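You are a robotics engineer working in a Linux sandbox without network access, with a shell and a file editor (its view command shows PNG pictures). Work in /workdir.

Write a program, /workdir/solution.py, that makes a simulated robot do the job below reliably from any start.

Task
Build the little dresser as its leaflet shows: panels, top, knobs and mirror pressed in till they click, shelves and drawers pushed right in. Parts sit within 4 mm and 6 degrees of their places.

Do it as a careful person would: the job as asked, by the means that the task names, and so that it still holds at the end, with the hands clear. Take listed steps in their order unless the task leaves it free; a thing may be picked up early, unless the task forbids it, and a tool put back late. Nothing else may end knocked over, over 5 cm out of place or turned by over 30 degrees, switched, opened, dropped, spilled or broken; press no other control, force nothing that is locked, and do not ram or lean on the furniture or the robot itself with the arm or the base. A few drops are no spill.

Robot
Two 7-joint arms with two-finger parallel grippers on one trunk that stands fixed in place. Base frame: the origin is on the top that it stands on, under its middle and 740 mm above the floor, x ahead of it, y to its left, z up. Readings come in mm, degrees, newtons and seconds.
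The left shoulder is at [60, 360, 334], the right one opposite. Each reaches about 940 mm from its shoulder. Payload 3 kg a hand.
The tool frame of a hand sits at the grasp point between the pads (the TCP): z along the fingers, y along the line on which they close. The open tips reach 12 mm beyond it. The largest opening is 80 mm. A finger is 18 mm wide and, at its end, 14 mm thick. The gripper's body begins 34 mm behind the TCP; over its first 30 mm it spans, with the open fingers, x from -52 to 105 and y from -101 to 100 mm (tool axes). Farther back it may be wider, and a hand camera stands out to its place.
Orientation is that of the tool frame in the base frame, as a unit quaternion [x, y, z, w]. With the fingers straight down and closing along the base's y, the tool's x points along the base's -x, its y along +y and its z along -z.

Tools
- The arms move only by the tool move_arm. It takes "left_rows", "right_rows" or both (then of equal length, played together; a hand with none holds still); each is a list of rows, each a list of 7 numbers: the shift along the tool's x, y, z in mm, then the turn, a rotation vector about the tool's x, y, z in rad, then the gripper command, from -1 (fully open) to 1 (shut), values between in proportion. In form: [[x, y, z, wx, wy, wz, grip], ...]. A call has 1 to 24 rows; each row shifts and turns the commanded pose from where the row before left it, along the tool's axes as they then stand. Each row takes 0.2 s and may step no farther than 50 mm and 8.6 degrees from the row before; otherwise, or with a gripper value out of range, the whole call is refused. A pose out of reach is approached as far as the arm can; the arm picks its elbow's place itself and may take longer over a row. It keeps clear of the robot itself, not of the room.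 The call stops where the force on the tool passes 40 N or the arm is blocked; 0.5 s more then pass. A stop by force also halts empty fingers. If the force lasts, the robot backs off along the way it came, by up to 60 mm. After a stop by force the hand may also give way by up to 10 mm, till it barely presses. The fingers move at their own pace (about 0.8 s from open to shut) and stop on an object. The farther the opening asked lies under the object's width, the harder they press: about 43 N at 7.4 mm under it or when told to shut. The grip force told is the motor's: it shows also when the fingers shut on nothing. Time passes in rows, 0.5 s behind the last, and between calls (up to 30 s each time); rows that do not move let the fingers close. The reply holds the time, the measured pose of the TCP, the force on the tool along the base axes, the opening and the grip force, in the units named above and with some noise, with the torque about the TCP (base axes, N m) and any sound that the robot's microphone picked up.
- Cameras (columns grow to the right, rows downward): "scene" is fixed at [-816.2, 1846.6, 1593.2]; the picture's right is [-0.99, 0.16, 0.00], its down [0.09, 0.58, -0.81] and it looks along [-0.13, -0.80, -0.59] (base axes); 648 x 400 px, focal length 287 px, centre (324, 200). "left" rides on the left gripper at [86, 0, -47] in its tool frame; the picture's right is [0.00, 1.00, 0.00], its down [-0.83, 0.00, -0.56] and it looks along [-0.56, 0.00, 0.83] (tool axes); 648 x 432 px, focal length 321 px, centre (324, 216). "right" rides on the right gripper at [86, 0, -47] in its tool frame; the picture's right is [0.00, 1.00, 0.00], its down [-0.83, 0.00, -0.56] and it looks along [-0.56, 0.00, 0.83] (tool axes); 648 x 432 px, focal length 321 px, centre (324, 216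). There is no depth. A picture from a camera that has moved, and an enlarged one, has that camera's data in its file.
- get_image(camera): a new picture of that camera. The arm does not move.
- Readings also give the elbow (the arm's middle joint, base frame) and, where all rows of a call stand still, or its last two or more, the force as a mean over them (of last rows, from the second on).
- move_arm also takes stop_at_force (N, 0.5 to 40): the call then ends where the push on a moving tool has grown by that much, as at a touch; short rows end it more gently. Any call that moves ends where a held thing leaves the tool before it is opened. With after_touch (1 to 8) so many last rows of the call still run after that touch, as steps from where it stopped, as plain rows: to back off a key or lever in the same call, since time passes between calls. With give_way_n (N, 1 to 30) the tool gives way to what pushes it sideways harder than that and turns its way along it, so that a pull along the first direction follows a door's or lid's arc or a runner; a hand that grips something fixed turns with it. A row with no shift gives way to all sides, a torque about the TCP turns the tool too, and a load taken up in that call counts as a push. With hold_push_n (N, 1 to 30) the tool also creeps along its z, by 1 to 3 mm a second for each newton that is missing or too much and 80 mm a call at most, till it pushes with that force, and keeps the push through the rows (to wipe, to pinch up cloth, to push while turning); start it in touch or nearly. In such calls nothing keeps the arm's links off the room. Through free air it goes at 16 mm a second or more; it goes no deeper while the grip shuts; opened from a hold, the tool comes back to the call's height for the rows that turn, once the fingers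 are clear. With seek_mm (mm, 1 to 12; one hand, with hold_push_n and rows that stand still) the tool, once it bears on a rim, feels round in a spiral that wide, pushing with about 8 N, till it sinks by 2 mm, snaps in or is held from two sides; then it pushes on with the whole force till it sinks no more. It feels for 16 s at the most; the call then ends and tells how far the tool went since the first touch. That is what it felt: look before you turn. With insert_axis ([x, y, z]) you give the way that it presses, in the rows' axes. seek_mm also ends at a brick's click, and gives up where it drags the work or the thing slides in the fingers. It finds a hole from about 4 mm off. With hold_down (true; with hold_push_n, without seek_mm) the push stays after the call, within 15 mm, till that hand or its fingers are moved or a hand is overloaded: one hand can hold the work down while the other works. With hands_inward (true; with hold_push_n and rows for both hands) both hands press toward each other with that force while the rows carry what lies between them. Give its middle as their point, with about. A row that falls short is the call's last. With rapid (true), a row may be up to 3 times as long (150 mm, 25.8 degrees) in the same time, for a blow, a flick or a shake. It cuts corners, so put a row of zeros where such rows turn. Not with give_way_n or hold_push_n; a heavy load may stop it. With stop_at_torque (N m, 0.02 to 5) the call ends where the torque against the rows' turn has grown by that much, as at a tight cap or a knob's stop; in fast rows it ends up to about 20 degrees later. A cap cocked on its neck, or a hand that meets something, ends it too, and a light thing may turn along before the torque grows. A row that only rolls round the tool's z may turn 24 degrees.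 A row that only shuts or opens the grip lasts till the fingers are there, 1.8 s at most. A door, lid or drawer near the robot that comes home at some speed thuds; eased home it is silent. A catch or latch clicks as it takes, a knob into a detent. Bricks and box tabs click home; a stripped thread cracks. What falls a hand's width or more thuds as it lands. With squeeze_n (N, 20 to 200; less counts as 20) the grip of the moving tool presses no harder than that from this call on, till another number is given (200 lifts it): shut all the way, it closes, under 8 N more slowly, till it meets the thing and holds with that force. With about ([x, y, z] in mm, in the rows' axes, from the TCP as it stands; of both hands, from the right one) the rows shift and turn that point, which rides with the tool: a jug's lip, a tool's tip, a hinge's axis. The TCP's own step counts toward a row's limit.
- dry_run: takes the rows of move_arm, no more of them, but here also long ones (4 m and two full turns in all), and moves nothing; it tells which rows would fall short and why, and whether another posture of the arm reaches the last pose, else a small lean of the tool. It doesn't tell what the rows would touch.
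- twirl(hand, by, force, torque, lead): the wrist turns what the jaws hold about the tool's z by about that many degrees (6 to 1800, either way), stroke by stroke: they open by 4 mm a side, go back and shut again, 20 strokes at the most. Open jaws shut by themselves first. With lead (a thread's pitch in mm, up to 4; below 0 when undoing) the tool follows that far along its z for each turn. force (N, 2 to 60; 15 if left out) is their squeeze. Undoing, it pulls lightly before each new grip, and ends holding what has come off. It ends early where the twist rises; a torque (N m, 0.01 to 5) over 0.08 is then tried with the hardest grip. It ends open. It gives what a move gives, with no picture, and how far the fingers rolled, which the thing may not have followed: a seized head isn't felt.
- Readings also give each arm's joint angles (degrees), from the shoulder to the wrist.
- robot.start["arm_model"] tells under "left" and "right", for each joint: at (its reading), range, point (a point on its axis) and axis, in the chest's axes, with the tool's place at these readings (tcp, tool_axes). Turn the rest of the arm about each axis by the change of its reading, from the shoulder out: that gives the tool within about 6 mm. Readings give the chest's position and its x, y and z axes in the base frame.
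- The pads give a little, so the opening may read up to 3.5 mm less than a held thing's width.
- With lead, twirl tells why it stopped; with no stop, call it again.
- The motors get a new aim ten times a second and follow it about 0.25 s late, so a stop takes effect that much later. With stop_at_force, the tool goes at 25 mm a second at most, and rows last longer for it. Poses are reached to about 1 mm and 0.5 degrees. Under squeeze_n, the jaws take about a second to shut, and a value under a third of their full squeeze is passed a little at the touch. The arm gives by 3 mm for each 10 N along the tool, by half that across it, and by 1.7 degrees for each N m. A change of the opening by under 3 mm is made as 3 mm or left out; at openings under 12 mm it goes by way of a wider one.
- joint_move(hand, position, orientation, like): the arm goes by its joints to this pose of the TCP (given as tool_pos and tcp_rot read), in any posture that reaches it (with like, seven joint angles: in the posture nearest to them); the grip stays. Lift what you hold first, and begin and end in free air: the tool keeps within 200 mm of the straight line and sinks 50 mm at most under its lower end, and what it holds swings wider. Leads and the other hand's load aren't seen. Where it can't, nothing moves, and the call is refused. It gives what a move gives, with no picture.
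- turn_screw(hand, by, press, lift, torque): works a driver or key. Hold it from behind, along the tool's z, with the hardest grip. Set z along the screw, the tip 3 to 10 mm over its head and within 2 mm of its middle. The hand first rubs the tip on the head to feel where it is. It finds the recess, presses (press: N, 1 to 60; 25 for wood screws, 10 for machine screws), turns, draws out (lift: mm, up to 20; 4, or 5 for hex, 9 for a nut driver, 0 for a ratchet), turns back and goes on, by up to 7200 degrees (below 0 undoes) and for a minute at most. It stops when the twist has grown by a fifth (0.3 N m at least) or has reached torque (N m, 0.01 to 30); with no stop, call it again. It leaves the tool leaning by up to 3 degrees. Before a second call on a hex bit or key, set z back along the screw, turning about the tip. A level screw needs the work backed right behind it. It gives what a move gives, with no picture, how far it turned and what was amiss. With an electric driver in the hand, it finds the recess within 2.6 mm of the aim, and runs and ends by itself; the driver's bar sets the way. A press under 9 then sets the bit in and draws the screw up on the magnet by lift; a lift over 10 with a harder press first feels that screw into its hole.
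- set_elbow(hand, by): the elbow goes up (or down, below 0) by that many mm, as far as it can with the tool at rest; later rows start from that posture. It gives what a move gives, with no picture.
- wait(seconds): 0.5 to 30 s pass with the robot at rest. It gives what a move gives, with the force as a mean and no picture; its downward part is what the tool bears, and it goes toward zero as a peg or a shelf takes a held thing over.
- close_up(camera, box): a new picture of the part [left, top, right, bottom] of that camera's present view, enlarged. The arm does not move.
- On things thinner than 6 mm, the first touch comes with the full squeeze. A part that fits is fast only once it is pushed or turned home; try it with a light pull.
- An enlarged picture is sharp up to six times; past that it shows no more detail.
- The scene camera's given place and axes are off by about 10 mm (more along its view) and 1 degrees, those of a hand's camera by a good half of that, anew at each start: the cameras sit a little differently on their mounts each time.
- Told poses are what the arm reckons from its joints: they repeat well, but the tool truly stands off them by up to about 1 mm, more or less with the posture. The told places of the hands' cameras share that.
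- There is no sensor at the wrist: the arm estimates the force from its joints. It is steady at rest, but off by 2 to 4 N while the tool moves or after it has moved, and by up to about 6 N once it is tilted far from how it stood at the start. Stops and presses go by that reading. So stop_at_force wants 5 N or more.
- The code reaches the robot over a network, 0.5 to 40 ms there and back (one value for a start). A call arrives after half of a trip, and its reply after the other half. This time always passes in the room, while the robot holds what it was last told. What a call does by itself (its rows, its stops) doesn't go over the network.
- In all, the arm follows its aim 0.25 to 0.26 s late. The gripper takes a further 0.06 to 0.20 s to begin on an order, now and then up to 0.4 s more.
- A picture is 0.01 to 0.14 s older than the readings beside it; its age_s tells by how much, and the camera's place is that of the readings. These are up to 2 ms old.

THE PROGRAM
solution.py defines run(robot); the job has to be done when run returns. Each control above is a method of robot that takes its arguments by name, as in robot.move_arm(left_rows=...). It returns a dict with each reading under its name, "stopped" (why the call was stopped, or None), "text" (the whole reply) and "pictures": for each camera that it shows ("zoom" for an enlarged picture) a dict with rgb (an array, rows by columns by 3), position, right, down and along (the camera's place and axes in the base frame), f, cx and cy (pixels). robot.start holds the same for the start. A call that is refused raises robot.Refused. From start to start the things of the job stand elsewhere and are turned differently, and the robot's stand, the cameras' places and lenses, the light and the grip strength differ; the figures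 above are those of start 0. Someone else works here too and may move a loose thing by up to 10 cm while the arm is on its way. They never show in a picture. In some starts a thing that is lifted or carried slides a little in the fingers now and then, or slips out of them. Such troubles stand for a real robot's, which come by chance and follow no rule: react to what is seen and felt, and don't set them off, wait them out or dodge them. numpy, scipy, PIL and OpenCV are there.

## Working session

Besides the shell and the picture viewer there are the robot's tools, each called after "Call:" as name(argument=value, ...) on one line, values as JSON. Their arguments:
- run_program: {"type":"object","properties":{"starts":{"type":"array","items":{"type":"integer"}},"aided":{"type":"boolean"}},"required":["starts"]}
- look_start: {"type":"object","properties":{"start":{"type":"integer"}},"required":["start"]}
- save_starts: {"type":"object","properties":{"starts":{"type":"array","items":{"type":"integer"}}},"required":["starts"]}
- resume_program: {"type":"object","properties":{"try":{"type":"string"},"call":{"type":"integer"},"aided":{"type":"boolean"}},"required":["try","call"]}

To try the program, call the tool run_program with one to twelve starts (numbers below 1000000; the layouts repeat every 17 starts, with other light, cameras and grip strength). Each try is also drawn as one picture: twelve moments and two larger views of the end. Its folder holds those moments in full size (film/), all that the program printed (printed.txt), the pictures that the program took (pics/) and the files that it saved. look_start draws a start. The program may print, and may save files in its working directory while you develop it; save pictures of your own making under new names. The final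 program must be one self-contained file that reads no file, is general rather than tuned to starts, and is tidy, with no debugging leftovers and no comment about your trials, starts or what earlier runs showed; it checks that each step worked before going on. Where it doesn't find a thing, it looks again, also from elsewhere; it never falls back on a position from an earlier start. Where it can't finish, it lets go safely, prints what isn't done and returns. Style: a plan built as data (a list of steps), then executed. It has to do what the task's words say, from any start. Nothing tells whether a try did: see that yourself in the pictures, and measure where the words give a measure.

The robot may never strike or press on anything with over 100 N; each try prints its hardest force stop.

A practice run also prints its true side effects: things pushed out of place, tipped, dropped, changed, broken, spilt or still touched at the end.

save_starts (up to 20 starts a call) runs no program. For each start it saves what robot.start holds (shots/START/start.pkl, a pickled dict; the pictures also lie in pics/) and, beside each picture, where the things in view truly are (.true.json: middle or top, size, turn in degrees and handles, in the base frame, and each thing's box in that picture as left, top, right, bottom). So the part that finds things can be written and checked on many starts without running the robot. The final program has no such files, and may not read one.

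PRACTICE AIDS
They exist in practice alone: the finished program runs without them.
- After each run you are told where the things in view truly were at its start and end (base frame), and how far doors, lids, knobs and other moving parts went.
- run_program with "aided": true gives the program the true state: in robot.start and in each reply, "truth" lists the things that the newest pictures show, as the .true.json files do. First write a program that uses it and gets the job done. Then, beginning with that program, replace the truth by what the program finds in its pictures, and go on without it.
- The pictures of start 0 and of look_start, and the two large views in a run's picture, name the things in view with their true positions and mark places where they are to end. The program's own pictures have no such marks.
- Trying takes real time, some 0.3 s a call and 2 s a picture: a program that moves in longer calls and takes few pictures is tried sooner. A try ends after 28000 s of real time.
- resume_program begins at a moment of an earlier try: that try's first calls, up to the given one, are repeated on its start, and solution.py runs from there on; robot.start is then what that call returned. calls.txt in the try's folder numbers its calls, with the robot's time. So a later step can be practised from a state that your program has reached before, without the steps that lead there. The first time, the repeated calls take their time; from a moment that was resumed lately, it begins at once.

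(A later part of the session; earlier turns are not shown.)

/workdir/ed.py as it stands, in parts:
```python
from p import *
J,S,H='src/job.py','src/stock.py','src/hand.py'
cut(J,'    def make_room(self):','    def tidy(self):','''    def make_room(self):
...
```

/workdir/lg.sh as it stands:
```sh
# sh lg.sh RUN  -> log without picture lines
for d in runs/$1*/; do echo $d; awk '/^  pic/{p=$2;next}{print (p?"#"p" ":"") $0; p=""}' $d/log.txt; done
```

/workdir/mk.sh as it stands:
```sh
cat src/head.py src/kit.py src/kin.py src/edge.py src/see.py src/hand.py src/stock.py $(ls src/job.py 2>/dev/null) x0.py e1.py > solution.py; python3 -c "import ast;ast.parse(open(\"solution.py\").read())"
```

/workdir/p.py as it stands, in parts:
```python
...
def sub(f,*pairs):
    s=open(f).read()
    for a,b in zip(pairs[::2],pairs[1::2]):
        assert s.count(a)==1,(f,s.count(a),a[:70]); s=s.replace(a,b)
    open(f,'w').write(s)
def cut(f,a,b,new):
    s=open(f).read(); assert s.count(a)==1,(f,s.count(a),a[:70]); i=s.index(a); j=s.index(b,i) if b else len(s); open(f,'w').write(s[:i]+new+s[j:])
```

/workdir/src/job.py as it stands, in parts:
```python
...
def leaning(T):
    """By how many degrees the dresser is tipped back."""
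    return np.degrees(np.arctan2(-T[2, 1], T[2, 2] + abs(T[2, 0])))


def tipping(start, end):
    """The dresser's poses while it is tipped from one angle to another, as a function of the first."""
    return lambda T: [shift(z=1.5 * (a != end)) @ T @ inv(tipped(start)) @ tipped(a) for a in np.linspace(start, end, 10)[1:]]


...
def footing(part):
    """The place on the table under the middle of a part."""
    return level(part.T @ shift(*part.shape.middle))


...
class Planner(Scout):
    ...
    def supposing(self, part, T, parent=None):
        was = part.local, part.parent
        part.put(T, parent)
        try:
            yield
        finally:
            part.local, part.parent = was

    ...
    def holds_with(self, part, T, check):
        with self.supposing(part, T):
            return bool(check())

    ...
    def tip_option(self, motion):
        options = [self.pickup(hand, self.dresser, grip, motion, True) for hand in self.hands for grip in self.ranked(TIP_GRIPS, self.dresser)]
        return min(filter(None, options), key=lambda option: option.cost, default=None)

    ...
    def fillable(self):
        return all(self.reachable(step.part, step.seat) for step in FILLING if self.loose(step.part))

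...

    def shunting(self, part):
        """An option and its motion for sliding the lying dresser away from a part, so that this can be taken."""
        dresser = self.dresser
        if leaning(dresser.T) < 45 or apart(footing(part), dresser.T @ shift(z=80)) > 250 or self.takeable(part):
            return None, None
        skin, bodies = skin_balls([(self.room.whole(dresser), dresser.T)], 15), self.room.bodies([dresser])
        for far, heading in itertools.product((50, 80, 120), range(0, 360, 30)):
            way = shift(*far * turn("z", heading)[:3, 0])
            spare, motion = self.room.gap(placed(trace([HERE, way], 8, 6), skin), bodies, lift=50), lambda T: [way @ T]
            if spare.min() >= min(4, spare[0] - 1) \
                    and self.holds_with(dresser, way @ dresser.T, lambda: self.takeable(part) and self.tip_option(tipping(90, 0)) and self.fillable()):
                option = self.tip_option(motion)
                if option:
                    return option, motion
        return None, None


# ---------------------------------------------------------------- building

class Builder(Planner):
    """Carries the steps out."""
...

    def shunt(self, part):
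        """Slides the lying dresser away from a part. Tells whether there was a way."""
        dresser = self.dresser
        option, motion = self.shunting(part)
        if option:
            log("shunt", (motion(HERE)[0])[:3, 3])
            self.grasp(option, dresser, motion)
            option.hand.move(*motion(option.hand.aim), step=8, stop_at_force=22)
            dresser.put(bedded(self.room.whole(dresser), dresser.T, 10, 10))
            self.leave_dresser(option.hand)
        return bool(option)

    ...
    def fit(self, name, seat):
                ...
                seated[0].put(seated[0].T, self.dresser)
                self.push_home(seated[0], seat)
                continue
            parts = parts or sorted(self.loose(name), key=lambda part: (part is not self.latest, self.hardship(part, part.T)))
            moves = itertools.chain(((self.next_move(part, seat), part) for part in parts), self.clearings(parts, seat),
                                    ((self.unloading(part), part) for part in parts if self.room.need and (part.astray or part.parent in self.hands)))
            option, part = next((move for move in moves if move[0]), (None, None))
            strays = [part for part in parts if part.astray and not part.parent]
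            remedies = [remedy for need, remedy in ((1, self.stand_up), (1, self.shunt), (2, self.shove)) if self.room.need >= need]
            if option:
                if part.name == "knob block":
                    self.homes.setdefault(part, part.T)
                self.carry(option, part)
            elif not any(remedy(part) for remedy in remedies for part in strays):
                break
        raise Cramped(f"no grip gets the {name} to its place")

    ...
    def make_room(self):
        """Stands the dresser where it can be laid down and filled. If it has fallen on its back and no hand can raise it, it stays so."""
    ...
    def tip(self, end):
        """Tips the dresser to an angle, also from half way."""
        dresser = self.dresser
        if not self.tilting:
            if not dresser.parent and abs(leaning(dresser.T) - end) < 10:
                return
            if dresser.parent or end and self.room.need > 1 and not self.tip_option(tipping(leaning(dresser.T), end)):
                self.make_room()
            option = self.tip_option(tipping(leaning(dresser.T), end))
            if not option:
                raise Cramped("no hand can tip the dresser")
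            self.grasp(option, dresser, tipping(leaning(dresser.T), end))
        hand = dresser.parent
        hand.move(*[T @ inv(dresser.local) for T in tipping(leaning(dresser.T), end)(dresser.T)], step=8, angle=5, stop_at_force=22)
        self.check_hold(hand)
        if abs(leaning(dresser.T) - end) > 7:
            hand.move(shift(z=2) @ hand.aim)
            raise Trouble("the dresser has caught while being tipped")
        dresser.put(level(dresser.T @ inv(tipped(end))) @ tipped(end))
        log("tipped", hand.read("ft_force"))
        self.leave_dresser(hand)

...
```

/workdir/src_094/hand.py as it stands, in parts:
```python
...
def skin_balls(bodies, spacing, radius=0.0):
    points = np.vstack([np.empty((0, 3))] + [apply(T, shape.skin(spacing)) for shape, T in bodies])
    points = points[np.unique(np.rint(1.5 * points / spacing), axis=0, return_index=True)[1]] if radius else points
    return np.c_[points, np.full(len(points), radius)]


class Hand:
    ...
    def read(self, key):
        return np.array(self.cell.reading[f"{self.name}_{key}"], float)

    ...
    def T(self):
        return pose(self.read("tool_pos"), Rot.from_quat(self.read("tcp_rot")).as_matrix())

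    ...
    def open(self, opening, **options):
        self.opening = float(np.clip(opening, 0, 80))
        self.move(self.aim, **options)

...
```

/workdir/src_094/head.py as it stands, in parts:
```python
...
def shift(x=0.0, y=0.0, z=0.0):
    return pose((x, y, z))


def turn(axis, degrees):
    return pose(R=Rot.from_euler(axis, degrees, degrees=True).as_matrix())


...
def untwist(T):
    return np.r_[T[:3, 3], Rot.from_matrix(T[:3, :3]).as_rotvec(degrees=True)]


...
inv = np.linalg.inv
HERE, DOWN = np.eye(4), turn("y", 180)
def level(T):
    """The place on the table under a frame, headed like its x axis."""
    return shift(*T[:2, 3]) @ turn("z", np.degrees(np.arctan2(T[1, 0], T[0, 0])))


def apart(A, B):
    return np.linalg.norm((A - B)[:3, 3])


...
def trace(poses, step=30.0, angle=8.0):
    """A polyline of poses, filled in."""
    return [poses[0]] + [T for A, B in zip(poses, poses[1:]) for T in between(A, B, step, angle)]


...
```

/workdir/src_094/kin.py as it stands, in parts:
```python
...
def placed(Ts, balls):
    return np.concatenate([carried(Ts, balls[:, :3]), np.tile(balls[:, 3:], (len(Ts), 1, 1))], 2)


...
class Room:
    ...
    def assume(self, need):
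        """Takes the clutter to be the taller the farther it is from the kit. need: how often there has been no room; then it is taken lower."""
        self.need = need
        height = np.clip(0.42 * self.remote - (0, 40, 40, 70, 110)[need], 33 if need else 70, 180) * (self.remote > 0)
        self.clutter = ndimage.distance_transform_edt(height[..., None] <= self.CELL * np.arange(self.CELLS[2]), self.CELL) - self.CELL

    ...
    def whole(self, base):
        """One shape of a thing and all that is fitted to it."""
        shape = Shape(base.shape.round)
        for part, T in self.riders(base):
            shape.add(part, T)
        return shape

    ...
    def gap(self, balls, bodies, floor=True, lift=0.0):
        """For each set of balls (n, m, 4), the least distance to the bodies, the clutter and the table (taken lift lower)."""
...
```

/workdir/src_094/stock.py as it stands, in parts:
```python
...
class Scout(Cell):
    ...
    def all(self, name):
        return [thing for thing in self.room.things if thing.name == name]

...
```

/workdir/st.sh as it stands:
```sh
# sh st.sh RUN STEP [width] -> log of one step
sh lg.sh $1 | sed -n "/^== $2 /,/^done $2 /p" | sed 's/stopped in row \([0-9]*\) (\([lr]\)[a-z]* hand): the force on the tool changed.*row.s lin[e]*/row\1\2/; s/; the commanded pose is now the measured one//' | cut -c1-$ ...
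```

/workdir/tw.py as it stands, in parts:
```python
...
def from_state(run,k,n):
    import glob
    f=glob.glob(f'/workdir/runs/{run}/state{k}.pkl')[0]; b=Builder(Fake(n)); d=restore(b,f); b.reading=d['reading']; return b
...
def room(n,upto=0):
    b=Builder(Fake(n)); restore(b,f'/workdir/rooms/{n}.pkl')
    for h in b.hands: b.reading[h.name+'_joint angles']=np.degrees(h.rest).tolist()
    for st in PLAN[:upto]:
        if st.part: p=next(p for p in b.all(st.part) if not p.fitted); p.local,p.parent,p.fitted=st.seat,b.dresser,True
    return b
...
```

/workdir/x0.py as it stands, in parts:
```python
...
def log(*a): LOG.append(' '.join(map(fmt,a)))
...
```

```bash
cd /workdir && python3 - <<'E'
from p import *
cut('src/job.py','    def shunting(self, part):','\n\n# ---------------------------------------------------------------- building','''    def shunting(self, parts):
        """An option and its motion for sliding the lying dresser to where it can be filled and raised, and lets the hands at these parts."""
        dresser, centre = self.dresser, level(self.dresser.T @ shift(z=80))
        near = [part for part in parts if apart(footing(part), centre) < 250]
        good = lambda: all(map(self.takeable, near)) and self.tip_option(tipping(90, 0)) and self.fillable()
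        if leaning(dresser.T) < 45 or any(hand.held for hand in self.hands) or good():
            return None, None
        skin, bodies = skin_balls([(self.room.whole(dresser), dresser.T)], 15), self.room.bodies([dresser])
        for yaw, far, heading in itertools.product((0, -20, 20), (50, 80, 120), range(0, 360, 30)):
            goal = shift(*far * turn("z", heading)[:3, 0]) @ centre @ turn("z", yaw)
            way = [place @ inv(centre) for place in trace([centre, goal], 15, 5)]
            spare, motion = self.room.gap(placed(way, skin), bodies, lift=50), lambda T: [step @ T for step in way[1:]]
            if spare.min() >= min(4, spare[0] - 1) and self.holds_with(dresser, way[-1] @ dresser.T, good):
                option = self.tip_option(motion)
                if option:
                    return option, motion
        return None, None
''')
sub('src/job.py','''    def shunt(self, part):
        """Slides the lying dresser away from a part. Tells whether there was a way."""
        dresser = self.dresser
        option, motion = self.shunting(part)
        if option:
            log("shunt", (motion(HERE)[0])[:3, 3])''','''    def shunt(self, *parts):
        """Slides the lying dresser to a better place, and away from these parts. Tells whether it did."""
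        dresser = self.dresser
        option, motion = self.shunting(parts)
        if option:
            log("shunt", untwist(motion(dresser.T)[-1]))''',
'''            remedies = [remedy for need, remedy in ((1, self.stand_up), (1, self.shunt), (2, self.shove)) if self.room.need >= need]
''','''            remedies = ((1, self.stand_up, strays), (1, self.shunt, strays), (2, self.shove, strays), (3, self.shunt, parts))
''','''            elif not any(remedy(part) for remedy in remedies for part in strays):''',
'''            elif not any(remedy(part) for need, remedy, these in remedies if self.room.need >= need for part in these):''',
'''                self.make_room()
            option = self.tip_option(tipping(leaning(dresser.T), end))
''','''                self.make_room()
            if not end and self.room.need > 2:
                self.shunt()
            option = self.tip_option(tipping(leaning(dresser.T), end))
''')
E
grep -n "def level" -A6 src/head.py; cat > t26.py <<'E'
exec(open('off.py').read())
import sys
rng=np.random.default_rng(int(sys.argv[1]))
for s in map(int,sys.argv[2:]):
  for K in (9,15):
    b=from_state(f'094_start{s}',K,s%17); d=b.dresser; T0=d.T; c=level(T0@shift(z=80))
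    for _ in range(2):
        for k in range(200):
            a=rng.uniform(0,360); M=shift(*rng.uniform(50,100)*turn('z',a)[:3,0])@c@turn('z',rng.uniform(-25,25))@inv(c)
            if b.room.gap(placed([M],skin_balls([(b.room.whole(d),T0)],15)),b.room.bodies([d]),lift=50)[0]>5: break
        else: continue
        with b.supposing(d,M@T0):
            ok=[]
            for need in (0,2,3):
                b.room.assume(need); ok.append((int(bool(b.tip_option(tipping(90,0)))),int(b.fillable())))
            r=''
            if ok[-1]!=(1,1):
                t=time.time(); o,m=b.shunting([]); r=(bool(o),round(time.time()-t))
            print(s,K,untwist(level(d.T@shift(z=80))).round()[[0,1,5]],ok,r,flush=True)
E
(timeout 500 python3 t26.py 1 138 139 140 141 142 143 > o1.txt 2>&1 &) ; timeout 500 python3 t26.py 2 144 145 146 147 148 149 > o2.txt 2>&1; sleep 20; cat o1.txt o2.txt
```

```text
52:def level(T):
53-    """The place on the table under a frame, headed like its x axis."""
54-    return shift(*T[:2, 3]) @ turn("z", np.degrees(np.arctan2(T[1, 0], T[0, 0])))
55-
56-
57-def apart(A, B):
58-    return np.linalg.norm((A - B)[:3, 3])
138 9 [317.  72.  72.] [(0, 1), (0, 1), (0, 1)] (False, 57)
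138 9 [371. 158.  80.] [(0, 1), (0, 1), (0, 1)] (False, 54)
138 15 [359.  95.  85.] [(1, 1), (1, 1), (1, 1)] 
138 15 [399. 152. 114.] [(0, 1), (0, 1), (0, 1)] (True, 2)
139 9 [258.  60.  81.] [(0, 1), (0, 1), (0, 1)] (False, 31)
139 9 [238.  61.  87.] [(0, 1), (0, 1), (0, 1)] (False, 33)
139 15 [328.   7.  89.] [(0, 1), (0, 1), (0, 1)] (False, 92)
139 15 [374.  -6.  73.] [(1, 1), (1, 1), (1, 1)] 
140 9 [ 228.  683. -116.] [(1, 1), (1, 1), (1, 1)] 
140 9 [ 301.  761. -106.] [(1, 1), (1, 1), (1, 1)] 
140 15 [ 303.  730. -101.] [(0, 1), (0, 1), (0, 1)] (False, 21)
140 15 [330. 786. -85.] [(1, 1), (1, 1), (1, 1)] 
141 9 [316. 227.  75.] [(0, 1), (0, 1), (0, 1)] (False, 37)
141 9 [349. 197.  80.] [(0, 1), (0, 1), (0, 1)] (False, 44)
141 15 [293.  85.  85.] [(1, 1), (1, 1), (1, 1)] 
141 15 [377. 142.  86.] [(0, 1), (1, 1), (0, 1)] (True, 2)
142 9 [438. 190.  85.] [(0, 1), (0, 1), (0, 1)] (False, 28)
144 9 [389. 112.  91.] [(1, 1), (1, 1), (1, 1)] 
144 9 [414.  96.  64.] [(0, 1), (0, 1), (0, 1)] (False, 42)
144 15 [351. -19.  57.] [(1, 1), (1, 1), (1, 1)] 
144 15 [318.  81.  71.] [(0, 1), (0, 1), (0, 1)] (False, 86)
145 9 [249.  28.  99.] [(0, 1), (0, 1), (0, 1)] (False, 24)
145 9 [269. 138.  82.] [(0, 1), (0, 1), (0, 1)] (False, 69)
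145 15 [220.  94. 104.] [(0, 1), (0, 1), (0, 1)] (False, 56)
145 15 [275. 188.  89.] [(0, 1), (0, 1), (0, 1)] (False, 44)
146 9 [374.  28.  70.] [(1, 1), (1, 1), (1, 1)] 
146 9 [353. 144.  76.] [(0, 1), (0, 1), (0, 1)] (False, 31)
146 15 [302. 105. 106.] [(0, 1), (0, 1), (0, 1)] (False, 77)
146 15 [319. 145.  94.] [(1, 1), (1, 1), (1, 1)] 
147 9 [364.  74.  72.] [(0, 1), (1, 1), (1, 1)] 
147 9 [365.  39. 111.] [(0, 1), (0, 1), (0, 1)] (False, 18)
147 15 [331.  48.  68.] [(0, 1), (0, 1), (1, 1)] 
147 15 [358. 129. 105.] [(1, 1), (1, 1), (1, 1)] 
148 9 [385.  13. 104.] [(1, 1), (1, 1), (1, 1)] 
```

```bash
cd /workdir && pkill -f t26.py; for f in $(grep -l "again plinth" runs/0[789]*/log.txt); do echo "$f: $(awk '/^==/{s=$2} /again plinth/{print "step",s,prev2,"|",prev,"|",$0; exit} {prev2=prev; prev=$0}' $f | cut -c1-230)"; done; echo; for f in runs/0[789]*/log.txt; do awk -v f=$f '/^==/{s=$2} /plinth has shifted/{print f,s,prev} {prev=$0}' $f; done | cut -c1-130 | awk '$2!=15' | head -20
```

```text
runs/070_start55/log.txt: step 4   pic 44 |   pic 45 | again plinth [338.8 416.5 0.0] 4 0.43 -14.95 [369.0 521.1 151.7 136.2 -29.6 -9.4]
runs/070_start56/log.txt: step 5   pic 48 |   pic 49 | again plinth [325.1 154.9 0.0] 4 0.86 672.99 [323.8 152.1 0.6 0.0 -0.1 -30.8]
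runs/070_start59/log.txt: step 5   pic 45 |   pic 46 | again plinth [281.1 269.3 0.0] 4 0.32 -128.39 [313.5 226.4 160.1 154.1 -92.1 5.3]
runs/071_start55/log.txt: step 4   pic 44 |   pic 45 | again plinth [341.1 415.8 0.0] 4 0.64 263.64 [340.9 461.7 -0.7 0.3 -0.2 150.7]
runs/079_start77/log.txt: step 5   pic 44 |   pic 45 | again plinth [280.3 69.4 0.0] 4 0.82 587.48 [285.3 72.2 0.0 0.0 0.1 2.2]
runs/083_start79/log.txt: step 11   pic 84 |   pic 85 | again plinth [413.8 67.3 0.0] 4 0.64 429.19 [493.7 47.5 52.5 -75.1 -57.6 58.8]
runs/083_start90/log.txt: step 12   pic 142 |   pic 143 | again plinth [318.2 139.0 0.0] 4 0.74 459.90 [412.0 140.3 53.4 -69.2 -69.1 69.8]
runs/090_start132/log.txt: step 15   pic 115 |   pic 116 | again plinth [322.1 79.4 0.0] 4 0.70 501.69 [411.1 79.2 54.2 -69.8 -68.9 68.8]
runs/090_start135/log.txt: step 6   pic 51 |   pic 52 | again plinth [422.7 398.2 0.0] 4 0.82 610.98 [439.3 377.1 0.1 -0.0 0.2 -179.8]

runs/070_start53/log.txt 16 measure plinth 0.51 [20.6 0.1 0.2 -0.0 -0.0 -0.7]
runs/071_start53/log.txt 16 measure plinth 0.90 [-10.5 -2.0 0.4 -0.0 0.0 -0.2]
runs/078_start60/log.txt 16 measure plinth 0.90 [-9.3 2.0 0.4 -0.0 0.0 0.0]
runs/078_start62/log.txt 16 measure plinth 0.90 [-11.8 0.8 0.2 -0.0 0.0 0.1]
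```

```bash
cd /workdir && for s in 090_start132:15 090_start135:6 083_start79:11; do echo "--- $s"; sh st.sh ${s%:*} ${s#*:} 150 | head -14; done; sh st.sh 090_start135 5 150; sh st.sh 090_start132 6 150;  sh st.sh 090_start132 5 150 | head -3; echo; grep -h "again" runs/0[89]*/log.txt | awk '{print $2}' | sort | uniq -c
```

```text
--- 090_start132:15
== 15 stand the dresser up
#112 measure plinth 0.88 [-0.2 0.0 -0.2 -0.0 -0.0 -0.2]
grip plinth right 45.80 [-0.1 -0.1 0.2 -0.2 -0.0 -0.1]
  STOP 1211.00 stopped in row 7 (right hand): the held thing left the tool 22 [67.0 20.8 5.4 138.2 -74.2 33.8 -39.9] [235.3 80.7 60.5 172.6 -0.2 49.8]
LOST plinth 0.00 ['heard: snap', 'heard: snap']
TROUBLE the plinth is not where it was
#116 again plinth [322.1 79.4 0.0] 4 0.70 501.69 [411.1 79.2 54.2 -69.8 -68.9 68.8]
#117 measure plinth 0.87 [-0.7 0.4 -0.2 -0.0 -0.0 0.1]
grip plinth right 45.80 [-0.2 0.0 -0.4 0.2 0.1 -0.0]
tipped [-7.3 -4.0 7.1]
#118 measure plinth 0.92 [-11.7 -1.8 0.2 0.0 0.0 -0.1]
TROUBLE the plinth has shifted
done 15 True clock 1311.60 cpu 49.51
--- 090_start135:6
== 6 lay the dresser on its back
#48 measure plinth 0.83 [-0.1 0.2 -0.0 -0.0 0.0 -0.0]
grip plinth left 45.80 [-0.4 -0.1 0.5 0.0 0.0 -0.2]
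  STOP 388.30 stopped in row 10 (left hand): the held thing left the tool 22 [-24.2 -10.2 31.3 156.4 47.7 39.6 -122.6] [440.8 282.8 169.2 114.6 114.6 
LOST plinth 19.20 ['heard: snap', 'heard: snap']
TROUBLE the plinth is not where it was
#52 again plinth [422.7 398.2 0.0] 4 0.82 610.98 [439.3 377.1 0.1 -0.0 0.2 -179.8]
#53 measure plinth 0.83 [-0.3 0.1 0.6 0.0 -0.0 0.0]
grip plinth left 45.80 [-0.9 0.5 0.6 0.3 0.2 0.1]
  STOP 463.60 row10l 22 [-0.6 18.7 26.6 141.6 -50.3 51.0 -21.7] [440.4 232.7 67.3 -109.1 -108.6 -31.1] [-1.5 -3.1 -0.8]
TROUBLE the dresser has caught while being tipped
tipped [-1.6 -3.8 -0.9]
#54 measure plinth 0.78 [-0.1 -0.4 0.2 0.0 -0.1 -0.0]
done 6 True clock 474.00 cpu 25.21
--- 083_start79:11
== 11 push drawer 3 in
carry drawer right 8.28 [-50.0 28.0 -34.0 100.8 100.8 -41.8] [240.0 -118.5 88.9 0.0 0.0 0.0]
#74 measure drawer 0.74 [-2.9 0.5 0.1 0.0 0.0 0.2]
grip drawer right 2.60 [0.3 0.1 0.9 -0.3 -0.1 0.1]
  REFUSED joint_move it found no way there; nothing moved {'hand': 'right', 'position': [190.0, -90.91, 124.07], 'orientation': [0.65, 0.65, -0.27, 0.
#75 in hand drawer 0.81 [-0.5 0.2 0.3 -0.2 0.0 -0.1]
set down [-0.2 0.1 0.1 0.2 0.1 0.1]
#76 measure drawer 0.70 [0.4 -0.0 -0.2 -0.0 -0.0 -0.0]
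carry drawer left 5.52 [0.0 18.5 -5.0 180.0 0.0 0.0] False
#77 measure drawer 0.79 [1.2 0.6 0.4 0.0 0.0 -0.3]
grip drawer left 36.50 [0.6 -0.8 0.2 0.1 -0.3 0.4]
shows plinth 461
#78 measure plinth 0.74 [-0.0 -0.0 0.2 0.1 -0.0 -0.0]
#79 in hand drawer 0.79 [0.0 -0.1 -0.7 -0.3 -0.0 -0.2]
== 5 stand the dresser where there is room
carry plinth left 16.89 [0.0 24.0 168.0 -110.4 -110.4 -29.6] [440.0 380.0 0.0 0.0 0.0 180.0]
#45 measure plinth 0.88 [0.7 -0.4 0.6 -0.0 0.0 -0.3]
grip plinth left 45.80 [-0.7 0.1 -0.1 -0.2 0.1 0.0]
#46 in hand plinth 0.80 [-0.2 -0.1 -0.0 0.1 -0.1 -0.1]
  STOP 361.10 row5l 10 [29.1 -8.9 -38.5 155.0 36.8 43.5 51.5] [440.1 356.5 169.1 110.0 -110.1 29.7] [0.2 1.9 -1.9]
set down [0.3 0.7 1.3 0.2 -0.2 0.0]
#47 measure plinth 0.87 [0.3 -0.1 0.5 0.0 -0.0 0.0]
done 5 True clock 365.00 cpu 15.85
== 6 lay the dresser on its back
#45 measure plinth 0.90 [-0.0 -0.2 -0.5 -0.1 0.0 -0.2]
grip plinth right 45.80 [0.2 0.1 0.4 0.0 -0.0 0.0]
tipped [-3.3 2.8 2.9]
#46 measure plinth 0.81 [1.1 -0.8 0.0 -0.0 0.0 -0.1]
done 6 True clock 400.10 cpu 0.89
== 5 stand the dresser where there is room
carry plinth right 7.32 [-0.0 24.0 168.0 -127.3 -127.3 -0.0] [380.0 80.0 0.0 0.0 0.0 90.0]
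#42 measure plinth 0.86 [0.2 0.6 0.1 -0.0 0.0 0.0]

      1 -0.13
      1 -0.32
      1 0.39
      1 0.52
      1 0.68
      1 0.76
      1 1.07
      1 1.09
      1 1.11
      1 1.27
      1 1.31
      1 1.35
      1 1.36
      1 1.43
      1 1.56
      1 1.62
      1 1.63
      1 1.67
      1 1.72
      1 1.79
      2 1.83
      1 1.85
      1 1027.10
      1 1035.40
      1 1052.80
      1 1065.00
      1 1067.50
      1 1068.80
      1 1076.00
      1 1092.00
      1 1095.70
      1 1166.70
      1 1174.70
      1 1390.00
      1 14.29
      1 1726.20
      1 2.90
      1 253.20
      1 490.70
      1 827.40
      1 833.50
      1 893.50
      1 896.10
      1 899.10
      1 951.30
      1 953.50
      1 964.90
      1 968.00
      1 986.50
      1 back
     30 drawer
     16 knob
      9 plinth
      1 side
      6 top
```

```bash
cd /workdir && echo '{"last":99}' > cfg.json; sh mk.sh
```

```text
(no output)
```

Call:
run_program(starts=[150,151,152,153,154,155,156,157,158,159,160,161])

```text
start 150: the program ran to its end; ended at 1301 s after 1060 calls; force stops 0; side effects: none; picture: runs/095_start150/film.png
truly, at the start (base frame, mm): dresser plinth middle [397.0, 52.0, 9.0], turned 29.0 degrees; slide-in shelf middle [413.0, 264.0, 49.0], turned 0.0 degrees; slide-in shelf middle [413.0, 223.0, 49.0], turned 0.0 degrees; little drawer middle [214.0, -21.0, 19.0], turned -168.0 degrees; little drawer middle [436.0, -129.0, 19.0], turned -169.0 degrees; little drawer middle [262.0, -183.0, 19.0], turned 176.0 degrees; back panel middle [412.0, 387.0, 80.0], turned 0.0 degrees; side panel middle [412.0, 346.0, 80.0], turned -90.0 degrees; side panel middle [412.0, 305.0, 80.0], turned -90.0 degrees; dresser top middle [128.0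, 184.0, 14.0], turned -25.0 degrees; drawer knob middle [487.0, -214.0, 8.0], turned 93.0 degrees; drawer knob middle [521.0, -315.0, 8.0], turned -98.0 degrees; round mirror middle [413.0, 182.0, 57.0], turned 0.0 degrees; dresser leaflet middle [640.0, -5.0, 133.0], turned -89.0 degrees; knob block middle [444.0, -241.0, 9.0], turned -101.0 degrees; panel block middle [412.0, 285.0, 10.0], turned -90.0 degrees
truly, at the end (base frame, mm): dresser plinth middle [483.0, 31.0, 54.0], turned 74.0 degrees; slide-in shelf middle [435.0, 45.0, 57.0], turned -106.0 degrees; slide-in shelf middle [395.0, 56.0, 57.0], turned 74.0 degrees; little drawer middle [373.0, 63.0, 68.0], turned 77.0 degrees; little drawer middle [414.0, 50.0, 62.0], turned 74.0 degrees; little drawer middle [456.0, 38.0, 62.0], turned 74.0 degrees; back panel middle [416.0, 50.0, 10.0], turned 74.0 degrees; side panel middle [432.0, 107.0, 57.0], turned -106.0 degrees; side panel middle [400.0, -7.0, 57.0], turned 74.0 degrees; dresser top middle [343.0, 70.0, 54.0], turned 74.0 degrees; drawer knob middle [373.0, -259.0, 8.0], turned -149.0 degrees; drawer knob middle [487.0, -214.0, 8.0], turned 93.0 degrees; drawer knob middle [521.0, -315.0, 8.0], turned -98.0 degrees; round mirror middle [413.0, 182.0, 57.0], turned 1.0 degrees
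stand the dresser where there is room: the plinth is not where it was
push drawer 3 in: the right arm was stopped on its way
push drawer 3 in: the drawer is not where it was
push drawer 3 in: the drawer is not home
push drawer 3 in: the drawer is not home
push drawer 3 in: the drawer is not home
push drawer 3 in: the drawer is not home
push drawer 3 in: the drawer is not where it was
push drawer 3 in: the drawer is not home
push drawer 3 in: the drawer is not home
push drawer 3 in: the drawer is not home
push drawer 3 in: the drawer is not home
push drawer 3 in: the drawer is not home
push drawer 3 in: the drawer is not home
push drawer 3 in: the drawer is not home
push drawer 3 in: the drawer is not where it was
push drawer 3 in: no grip gets the drawer to its place
push drawer 3 in: the drawer is not where it was
push drawer 3 in: no grip gets the drawer to its place
FAILED 11

start 151: the program ran to its end; ended at 1281 s after 1046 calls; force stops 0; side effects: none; picture: runs/095_start151/film.png
truly, at the start (base frame, mm): dresser plinth middle [283.0, 78.0, 9.0], turned -69.0 degrees; slide-in shelf middle [555.0, 281.0, 49.0], turned 16.0 degrees; slide-in shelf middle [566.0, 241.0, 49.0], turned 16.0 degrees; little drawer middle [190.0, -70.0, 19.0], turned -176.0 degrees; little drawer middle [383.0, -80.0, 19.0], turned -171.0 degrees; little drawer middle [240.0, -213.0, 19.0], turned -173.0 degrees; back panel middle [522.0, 399.0, 80.0], turned 16.0 degrees; side panel middle [533.0, 359.0, 80.0], turned -74.0 degrees; side panel middle [544.0, 320.0, 80.0], turned -74.0 degrees; dresser top middle [336.0, 258.0, 14.0], turned 11.0 degrees; round mirror middle [577.0, 202.0, 57.0], turned 16.0 degrees; dresser leaflet middle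 [624.0, -64.0, 133.0], turned -89.0 degrees; panel block middle [550.0, 300.0, 10.0], turned -74.0 degrees; dish divider middle [265.0, 495.0, 35.0], turned -180.0 degrees; dish divider middle [265.0, 535.0, 35.0], turned -180.0 degrees; knob block middle [420.0, -227.0, 9.0], turned -94.0 degrees
truly, at the end (base frame, mm): dresser plinth middle [400.0, 81.0, 9.0], turned 0.0 degrees; little drawer middle [401.0, 71.0, 121.0], turned 0.0 degrees; little drawer middle [401.0, 73.0, 37.0], turned 0.0 degrees; little drawer middle [400.0, 73.0, 79.0], turned 1.0 degrees; side panel middle [341.0, 77.0, 79.0], turned -180.0 degrees; dresser top middle [400.0, 81.0, 154.0], turned 0.0 degrees; drawer knob middle [401.0, 25.0, 79.0], turned -179.0 degrees; drawer knob middle [401.0, 23.0, 121.0], turned -180.0 degrees; drawer knob middle [401.0, 25.0, 37.0], turned -180.0 degrees; round mirror middle [400.0, 105.0, 206.0], turned -180.0 degrees
stand the dresser up: the plinth has shifted
press the mirror in: no grip gets the mirror to its place

start 152: the program ran to its end; ended at 1227 s after 1028 calls; force stops 0; side effects: none; picture: runs/095_start152/film.png
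truly, at the start (base frame, mm): dresser plinth middle [398.0, 364.0, 9.0], turned 48.0 degrees; slide-in shelf middle [520.0, 578.0, 49.0], turned 9.0 degrees; slide-in shelf middle [527.0, 538.0, 49.0], turned 9.0 degrees; little drawer middle [196.0, 232.0, 19.0], turned -145.0 degrees; little drawer middle [354.0, 188.0, 19.0], turned 177.0 degrees; back panel middle [500.0, 700.0, 80.0], turned 9.0 degrees; side panel middle [507.0, 659.0, 80.0], turned -81.0 degrees; side panel middle [513.0, 619.0, 80.0], turned -81.0 degrees; dresser top middle [219.0, 574.0, 14.0], turned -9.0 degrees; round mirror middle [534.0, 498.0, 57.0], turned 9.0 degrees; dresser leaflet middle [627.0, 229.0, 133.0], turned -87.0 degrees; knob block middle [420.0, 60.0, 9.0], turned -90.0 degrees; panel block middle [517.0, 599.0, 10.0], turned -81.0 degrees; dish divider middle [265.0, 795.0, 35.0], turned -180.0 degrees; white corner tray middle [469.0, -140.0, 15.0], turned -90.0 degrees; dish divider middle [265.0, 835.0, 35.0], turned -180.0 degrees
truly, at the end (base frame, mm): dresser plinth middle [242.0, 659.0, 9.0], turned -120.0 degrees; little drawer middle [236.0, 663.0, 79.0], turned -120.0 degrees; little drawer middle [236.0, 662.0, 121.0], turned -120.0 degrees; little drawer middle [236.0, 663.0, 37.0], turned -120.0 degrees; back panel middle [280.0, 636.0, 79.0], turned -120.0 degrees; side panel middle [210.0, 609.0, 79.0], turned 60.0 degrees; side panel middle [270.0, 711.0, 79.0], turned 60.0 degrees; dresser top middle [242.0, 659.0, 154.0], turned -120.0 degrees; round mirror middle [263.0, 647.0, 206.0], turned 60.0 degrees
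press the top on: the top is not between the fingers
press the top on: the top is not where it was

start 153: the program ran to its end; ended at 1280 s after 1068 calls; force stops 0; side effects: none; picture: runs/095_start153/film.png
truly, at the start (base frame, mm): dresser plinth middle [429.0, 23.0, 9.0], turned 161.0 degrees; slide-in shelf middle [532.0, 281.0, 49.0], turned 1.0 degrees; slide-in shelf middle [533.0, 240.0, 49.0], turned 1.0 degrees; little drawer middle [262.0, -89.0, 19.0], turned 180.0 degrees; little drawer middle [414.0, -116.0, 19.0], turned -180.0 degrees; little drawer middle [226.0, -234.0, 19.0], turned -146.0 degrees; back panel middle [531.0, 404.0, 80.0], turned 1.0 degrees; side panel middle [531.0, 363.0, 80.0], turned -89.0 degrees; side panel middle [532.0, 322.0, 80.0], turned -89.0 degrees; dresser top middle [257.0, 295.0, 14.0], turned 28.0 degrees; round mirror middle [534.0, 199.0, 57.0], turned 1.0 degrees; dresser leaflet middle [646.0, -58.0, 133.0], turned -90.0 degrees; panel block middle [532.0, 302.0, 10.0], turned -89.0 degrees; knob block middle [425.0, -219.0, 9.0], turned -72.0 degrees; dish divider middle [265.0, 495.0, 35.0], turned -180.0 degrees; dish divider middle [265.0, 535.0, 35.0], turned -180.0 degrees
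truly, at the end (base frame, mm): dresser plinth middle [421.0, 40.0, 9.0], turned 75.0 degrees; little drawer middle [428.0, 39.0, 81.0], turned 75.0 degrees; little drawer middle [428.0, 38.0, 37.0], turned 75.0 degrees; little drawer middle [428.0, 39.0, 121.0], turned 75.0 degrees; back panel middle [378.0, 52.0, 79.0], turned -105.0 degrees; side panel middle [408.0, -17.0, 79.0], turned -105.0 degrees; side panel middle [439.0, 97.0, 79.0], turned 75.0 degrees; dresser top middle [421.0, 40.0, 154.0], turned 75.0 degrees; drawer knob middle [474.0, 27.0, 81.0], turned 75.0 degrees; drawer knob middle [474.0, 25.0, 37.0], turned -105.0 degrees; round mirror middle [398.0, 47.0, 206.0], turned -105.0 degrees
press knob 3 in: the knob is not where it was
press knob 3 in: the knob is not between the fingers
press knob 3 in: the knob is not where it was

start 154: the program ran to its end; ended at 1015 s after 876 calls; force stops 0; side effects: none; picture: runs/095_start154/film.png
truly, at the start (base frame, mm): dresser plinth middle [408.0, 26.0, 9.0], turned -28.0 degrees; slide-in shelf middle [530.0, 276.0, 49.0], turned -13.0 degrees; slide-in shelf middle [520.0, 236.0, 49.0], turned -13.0 degrees; little drawer middle [226.0, -45.0, 19.0], turned 151.0 degrees; little drawer middle [420.0, -149.0, 19.0], turned 171.0 degrees; little drawer middle [216.0, -212.0, 19.0], turned 163.0 degrees; back panel middle [559.0, 395.0, 80.0], turned -13.0 degrees; side panel middle [549.0, 355.0, 80.0], turned -103.0 degrees; side panel middle [539.0, 316.0, 80.0], turned -103.0 degrees; dresser top middle [362.0, 309.0, 14.0], turned 87.0 degrees; round mirror middle [511.0, 196.0, 57.0], turned -13.0 degrees; dresser leaflet middle [644.0, -65.0, 133.0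], turned -90.0 degrees; panel block middle [535.0, 296.0, 10.0], turned -103.0 degrees; dish divider middle [265.0, 495.0, 35.0], turned -180.0 degrees; dish divider middle [265.0, 535.0, 35.0], turned -180.0 degrees; dish divider middle [265.0, 575.0, 35.0], turned -180.0 degrees
truly, at the end (base frame, mm): dresser plinth middle [434.0, 80.0, 9.0], turned 90.0 degrees; back panel middle [390.0, 80.0, 79.0], turned 90.0 degrees; side panel middle [437.0, 21.0, 79.0], turned -90.0 degrees; side panel middle [437.0, 139.0, 79.0], turned -90.0 degrees; dresser top middle [434.0, 80.0, 154.0], turned 90.0 degrees; round mirror middle [410.0, 80.0, 206.0], turned -90.0 degrees

start 155: the program ran to its end; ended at 1161 s after 963 calls; force stops 0; side effects: none; picture: runs/095_start155/film.png
truly, at the start (base frame, mm): dresser plinth middle [301.0, 79.0, 9.0], turned 1.0 degrees; slide-in shelf middle [512.0, 288.0, 49.0], turned 19.0 degrees; slide-in shelf middle [526.0, 249.0, 49.0], turned 19.0 degrees; little drawer middle [430.0, -75.0, 19.0], turned 177.0 degrees; back panel middle [472.0, 404.0, 80.0], turned 19.0 degrees; side panel middle [485.0, 365.0, 80.0], turned -71.0 degrees; side panel middle [499.0, 327.0, 80.0], turned -71.0 degrees; dresser top middle [302.0, 274.0, 14.0], turned 79.0 degrees; drawer knob middle [467.0, -235.0, 8.0], turned 145.0 degrees; round mirror middle [539.0, 211.0, 57.0], turned 19.0 degrees; dresser leaflet middle [620.0, -88.0, 133.0], turned -91.0 degrees; panel block middle [505.0, 307.0, 10.0], turned -71.0 degrees; knob block middle [422.0, -205.0, 9.0], turned -83.0 degrees; dish divider middle [265.0, 495.0, 35.0], turned -180.0 degrees; dish divider middle [265.0, 535.0, 35.0],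 turned -180.0 degrees; dish divider middle [265.0, 575.0, 35.0], turned -180.0 degrees
truly, at the end (base frame, mm): dresser plinth middle [339.0, 101.0, 9.0], turned 90.0 degrees; little drawer middle [346.0, 100.0, 37.0], turned 90.0 degrees; little drawer middle [346.0, 101.0, 121.0], turned 90.0 degrees; little drawer middle [346.0, 101.0, 79.0], turned 90.0 degrees; back panel middle [295.0, 101.0, 79.0], turned -90.0 degrees; side panel middle [341.0, 160.0, 79.0], turned -90.0 degrees; side panel middle [342.0, 42.0, 79.0], turned -90.0 degrees; dresser top middle [339.0, 101.0, 154.0], turned 90.0 degrees; drawer knob middle [394.0, 101.0, 79.0], turned 90.0 degrees; drawer knob middle [394.0, 101.0, 37.0], turned 80.0 degrees; drawer knob middle [394.0, 101.0, 121.0], turned -90.0 degrees; round mirror middle [315.0, 101.0, 206.0], turned -90.0 degrees
press knob 3 in: no grip gets the knob to its place

start 156: the program ran to its end; ended at 1792 s after 1355 calls; force stops 1, the hardest at 40 N; side effects: none; picture: runs/095_start156/film.png
truly, at the start (base frame, mm): dresser plinth middle [233.0, 89.0, 9.0], turned -98.0 degrees; slide-in shelf middle [446.0, 232.0, 49.0], turned -4.0 degrees; slide-in shelf middle [443.0, 191.0, 49.0], turned -4.0 degrees; little drawer middle [200.0, -77.0, 19.0], turned -175.0 degrees; little drawer middle [442.0, -46.0, 19.0], turned 166.0 degrees; little drawer middle [210.0, -226.0, 19.0], turned -152.0 degrees; back panel middle [455.0, 355.0, 80.0], turned -4.0 degrees; side panel middle [452.0, 314.0, 80.0], turned -94.0 degrees; side panel middle [449.0, 273.0, 80.0], turned -94.0 degrees; dresser top middle [278.0, 278.0, 14.0], turned -78.0 degrees; drawer knob middle [423.0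, -192.0, 8.0], turned -105.0 degrees; drawer knob middle [463.0, -270.0, 8.0], turned -90.0 degrees; round mirror middle [440.0, 150.0, 57.0], turned -4.0 degrees; dresser leaflet middle [641.0, -52.0, 133.0], turned -89.0 degrees; knob block middle [430.0, -230.0, 9.0], turned -90.0 degrees; panel block middle [447.0, 252.0, 10.0], turned -94.0 degrees
truly, at the end (base frame, mm): dresser plinth middle [324.0, 59.0, 9.0], turned 58.0 degrees; little drawer middle [341.0, 48.0, 121.0], turned 58.0 degrees; little drawer middle [333.0, 53.0, 79.0], turned 59.0 degrees; little drawer middle [331.0, 56.0, 37.0], turned 58.0 degrees; back panel middle [286.0, 82.0, 79.0], turned 58.0 degrees; side panel middle [357.0, 108.0, 79.0], turned 58.0 degrees; side panel middle [295.0, 8.0, 79.0], turned -122.0 degrees; dresser top middle [324.0, 59.0, 154.0], turned 59.0 degrees; drawer knob middle [372.0, 30.0, 37.0], turned -122.0 degrees; drawer knob middle [382.0, 23.0, 121.0], turned 58.0 degrees; drawer knob middle [374.0, 28.0, 79.0], turned 59.0 degrees; round mirror middle [303.0, 72.0, 206.0], turned 59.0 degrees
stand the dresser where there is room: there is no room to lay the dresser down
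stand the dresser where there is room: there is no room to lay the dresser down
stand the dresser where there is room: the plinth is not where it was
push drawer 1 in: the left arm does not get there
push drawer 1 in: the drawer is not where it was
push drawer 2 in: the right arm was stopped on its way
push drawer 2 in: the drawer is not where it was
press knob 3 in: the left arm was stopped on its way
press knob 3 in: the knob is not where it was
press the mirror in: the mirror does not go in
press the mirror in: the mirror does not go in

start 157: the program ran to its end; ended at 1114 s after 936 calls; force stops 0; side effects: none; picture: runs/095_start157/film.png
truly, at the start (base frame, mm): dresser plinth middle [341.0, 462.0, 9.0], turned 151.0 degrees; slide-in shelf middle [497.0, 671.0, 49.0], turned -8.0 degrees; slide-in shelf middle [492.0, 630.0, 49.0], turned -8.0 degrees; little drawer middle [236.0, 303.0, 19.0], turned 180.0 degrees; little drawer middle [444.0, 301.0, 19.0], turned 179.0 degrees; little drawer middle [284.0, 149.0, 19.0], turned -179.0 degrees; back panel middle [514.0, 793.0, 80.0], turned -8.0 degrees; side panel middle [508.0, 752.0, 80.0], turned -98.0 degrees; side panel middle [503.0, 712.0, 80.0], turned -98.0 degrees; dresser top middle [182.0, 661.0, 14.0], turned -104.0 degrees; drawer knob middle [512.0, 86.0, 8.0], turned 35.0 degrees; round mirror middle [486.0, 590.0, 57.0], turned -8.0 degrees; bearing ball middle [10.0, 870.0, 16.0], turned 90.0 degrees; brush cup middle [80.0, 907.0, 23.0], turned -90.0 degrees; brush cup middle [155.0, 907.0, 23.0], turned -90.0 degrees; bearing ball middle [10.0, 914.0, 16.0], turned 90.0 degrees
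truly, at the end (base frame, mm): dresser plinth middle [278.0, 761.0, 9.0], turned 91.0 degrees; back panel middle [234.0, 761.0, 79.0], turned -90.0 degrees; side panel middle [281.0, 820.0, 79.0], turned 90.0 degrees; side panel middle [282.0, 702.0, 79.0], turned 91.0 degrees; dresser top middle [278.0, 761.0, 154.0], turned 90.0 degrees; round mirror middle [254.0, 761.0, 206.0], turned -90.0 degrees

start 158: the program ran to its end; ended at 1481 s after 1210 calls; force stops 0; side effects: none; picture: runs/095_start158/film.png
truly, at the start (base frame, mm): dresser plinth middle [319.0, 146.0, 9.0], turned -29.0 degrees; slide-in shelf middle [460.0, 395.0, 49.0], turned 29.0 degrees; slide-in shelf middle [480.0, 359.0, 49.0], turned 29.0 degrees; little drawer middle [423.0, 1.0, 19.0], turned -176.0 degrees; little drawer middle [256.0, -136.0, 19.0], turned -179.0 degrees; back panel middle [401.0, 503.0, 80.0], turned 29.0 degrees; side panel middle [421.0, 467.0, 80.0], turned -61.0 degrees; side panel middle [440.0, 431.0, 80.0], turned -61.0 degrees; dresser top middle [233.0, 455.0, 14.0], turned 167.0 degrees; drawer knob middle [422.0, -98.0, 8.0], turned 4.0 degrees; drawer knob middle [480.0, -130.0, 20.0], turned -90.0 degrees; round mirror middle [499.0, 323.0, 57.0], turned 29.0 degrees; dresser leaflet middle [622.0, 15.0, 133.0], turned -88.0 degrees; knob block middle [430.0, -130.0, 9.0], turned -90.0 degrees; panel block middle [450.0, 413.0, 10.0], turned -61.0 degrees; dish divider middle [265.0, 595.0, 35.0], turned -180.0 degrees
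truly, at the end (base frame, mm): dresser plinth middle [390.0, 139.0, 9.0], turned 92.0 degrees; little drawer middle [398.0, 140.0, 121.0], turned 92.0 degrees; little drawer middle [397.0, 139.0, 37.0], turned 92.0 degrees; little drawer middle [397.0, 139.0, 79.0], turned 92.0 degrees; back panel middle [346.0, 138.0, 79.0], turned 92.0 degrees; side panel middle [391.0, 198.0, 79.0], turned -88.0 degrees; side panel middle [394.0, 80.0, 79.0], turned -88.0 degrees; dresser top middle [390.0, 139.0, 154.0], turned 92.0 degrees; drawer knob middle [445.0, 141.0, 79.0], turned -88.0 degrees; drawer knob middle [445.0, 140.0, 37.0], turned -88.0 degrees; round mirror middle [366.0, 138.0, 206.0], turned -88.0 degrees
press the top on: the top does not come down on the table
press the top on: the left hand did not get where it should
press the top on: the top is not where it was
push drawer 1 in: something keeps the fingers from the drawer
push drawer 1 in: the drawer is not where it was
push drawer 1 in: the right hand did not get where it should
push drawer 1 in: the drawer is not where it was
press knob 2 in: the knob has slid in the fingers
stand the dresser up: the plinth has shifted

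start 159: the program ran to its end; ended at 1124 s after 941 calls; force stops 0; side effects: none; picture: runs/095_start159/film.png
truly, at the start (base frame, mm): dresser plinth middle [295.0, 139.0, 9.0], turned -120.0 degrees; slide-in shelf middle [495.0, 375.0, 49.0], turned -1.0 degrees; slide-in shelf middle [494.0, 334.0, 49.0], turned -1.0 degrees; little drawer middle [425.0, -14.0, 19.0], turned -180.0 degrees; little drawer middle [256.0, -163.0, 19.0], turned 174.0 degrees; back panel middle [497.0, 498.0, 80.0], turned -1.0 degrees; side panel middle [497.0, 457.0, 80.0], turned -91.0 degrees; side panel middle [496.0, 416.0, 80.0], turned -91.0 degrees; dresser top middle [265.0, 412.0, 14.0], turned 26.0 degrees; round mirror middle [494.0, 293.0, 57.0], turned -1.0 degrees; dresser leaflet middle [626.0, 31.0, 133.0], turned -90.0 degrees; panel block middle [495.0, 396.0, 10.0], turned -91.0 degrees; dish divider middle [265.0, 595.0, 35.0], turned -180.0 degrees; knob block middle [421.0, -137.0, 9.0], turned -126.0 degrees; dish divider middle [265.0, 635.0, 35.0], turned -180.0 degrees; dish divider middle [265.0, 675.0, 35.0], turned -180.0 degrees
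truly, at the end (base frame, mm): dresser plinth middle [334.0, 140.0, 9.0], turned 89.0 degrees; slide-in shelf middle [337.0, 141.0, 100.0], turned -91.0 degrees; slide-in shelf middle [336.0, 140.0, 58.0], turned 89.0 degrees; little drawer middle [342.0, 141.0, 79.0], turned 89.0 degrees; little drawer middle [341.0, 140.0, 37.0], turned 89.0 degrees; back panel middle [290.0, 141.0, 79.0], turned 89.0 degrees; side panel middle [337.0, 199.0, 79.0], turned 90.0 degrees; side panel middle [336.0, 81.0, 79.0], turned 89.0 degrees; dresser top middle [334.0, 140.0, 154.0], turned 89.0 degrees; round mirror middle [310.0, 141.0, 206.0], turned -91.0 degrees

start 160: the program ran to its end; ended at 1575 s after 1243 calls; force stops 0; side effects: none; picture: runs/095_start160/film.png
truly, at the start (base frame, mm): dresser plinth middle [238.0, 113.0, 9.0], turned 44.0 degrees; slide-in shelf middle [441.0, 237.0, 49.0], turned -3.0 degrees; slide-in shelf middle [439.0, 196.0, 49.0], turned -3.0 degrees; little drawer middle [200.0, -88.0, 19.0], turned 155.0 degrees; little drawer middle [420.0, -116.0, 19.0], turned -178.0 degrees; little drawer middle [228.0, -253.0, 19.0], turned 167.0 degrees; back panel middle [447.0, 360.0, 80.0], turned -3.0 degrees; side panel middle [445.0, 319.0, 80.0], turned -93.0 degrees; side panel middle [443.0, 278.0, 80.0], turned -93.0 degrees; dresser top middle [233.0, 328.0, 14.0], turned -71.0 degrees; round mirror middle [438.0, 155.0, 57.0], turned -3.0 degrees; dresser leaflet middle [646.0, -77.0, 133.0], turned -91.0 degrees; panel block middle [442.0, 257.0, 10.0], turned -93.0 degrees; dish divider middle [265.0, 495.0, 35.0], turned -180.0 degrees; knob block middle [446.0, -243.0, 9.0], turned -92.0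 degrees; dish divider middle [265.0, 535.0, 35.0], turned -180.0 degrees
truly, at the end (base frame, mm): dresser plinth middle [400.0, 20.0, 9.0], turned -90.0 degrees; little drawer middle [392.0, 20.0, 121.0], turned -90.0 degrees; little drawer middle [393.0, 21.0, 79.0], turned -90.0 degrees; little drawer middle [392.0, 21.0, 37.0], turned -90.0 degrees; back panel middle [444.0, 20.0, 79.0], turned 90.0 degrees; side panel middle [397.0, -39.0, 79.0], turned 90.0 degrees; side panel middle [397.0, 79.0, 79.0], turned -90.0 degrees; dresser top middle [400.0, 20.0, 154.0], turned -90.0 degrees; drawer knob middle [345.0, 21.0, 37.0], turned 90.0 degrees; drawer knob middle [345.0, 21.0, 79.0], turned 90.0 degrees; drawer knob middle [344.0, 21.0, 121.0], turned 90.0 degrees; round mirror middle [424.0, 20.0, 206.0], turned -90.0 degrees
press the top on: the right arm does not get there
press the top on: the right arm does not get there
push drawer 2 in: the left hand did not get where it should
push drawer 2 in: the drawer is not where it was
push drawer 2 in: the drawer does not come down on the table
press knob 3 in: the right arm was stopped on its way
press knob 3 in: the knob is not where it was
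press knob 3 in: no grip gets the knob to its place
press knob 3 in: the knob is not where it was
press knob 3 in: the knob is not between the fingers
press knob 3 in: the knob is not where it was
press the mirror in: no grip gets the mirror to its place

start 161: the program ran to its end; ended at 1582 s after 1293 calls; force stops 0; side effects: none; picture: runs/095_start161/film.png
truly, at the start (base frame, mm): dresser plinth middle [373.0, 94.0, 9.0], turned 28.0 degrees; slide-in shelf middle [465.0, 300.0, 49.0], turned 15.0 degrees; slide-in shelf middle [476.0, 260.0, 49.0], turned 15.0 degrees; little drawer middle [436.0, -121.0, 19.0], turned 177.0 degrees; little drawer middle [229.0, -240.0, 19.0], turned -157.0 degrees; back panel middle [434.0, 419.0, 80.0], turned 15.0 degrees; side panel middle [445.0, 379.0, 80.0], turned -75.0 degrees; side panel middle [455.0, 340.0, 80.0], turned -75.0 degrees; dresser top middle [262.0, 284.0, 14.0], turned -22.0 degrees; drawer knob middle [475.0, -296.0, 8.0], turned 108.0 degrees; round mirror middle [486.0, 221.0, 57.0], turned 15.0 degrees; dresser leaflet middle [628.0, -66.0, 133.0], turned -89.0 degrees; panel block middle [460.0, 320.0, 10.0], turned -75.0 degrees; knob block middle [430.0, -230.0, 9.0], turned -90.0 degrees; dish divider middle [265.0, 495.0, 35.0], turned -180.0 degrees; dish divider middle [265.0, 535.0, 35.0], turned -180.0 degrees
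truly, at the end (base frame, mm): dresser plinth middle [408.0, 43.0, 9.0], turned 75.0 degrees; slide-in shelf middle [411.0, 43.0, 58.0], turned 75.0 degrees; little drawer middle [416.0, 42.0, 79.0], turned 75.0 degrees; little drawer middle [416.0, 41.0, 121.0], turned 75.0 degrees; little drawer middle [416.0, 42.0, 37.0], turned 75.0 degrees; back panel middle [366.0, 55.0, 79.0], turned 75.0 degrees; side panel middle [396.0, -14.0, 79.0], turned -105.0 degrees; side panel middle [427.0, 100.0, 79.0], turned -105.0 degrees; dresser top middle [408.0, 43.0, 154.0], turned 75.0 degrees; drawer knob middle [462.0, 30.0, 37.0], turned -105.0 degrees; drawer knob middle [462.0, 29.0, 79.0], turned 75.0 degrees; drawer knob middle [462.0, 28.0, 121.0], turned -105.0 degrees; round mirror middle [385.0, 50.0, 206.0], turned -105.0 degrees
press the left side in: the left hand did not get where it should
press the left side in: the side is not where it was
press the right side in: no grip gets the side to its place
slide shelf 2 in: the shelf is not where it was
push drawer 2 in: the left arm was stopped on its way
push drawer 2 in: the drawer is not where it was
push drawer 3 in: the drawer does not come down on the table
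```

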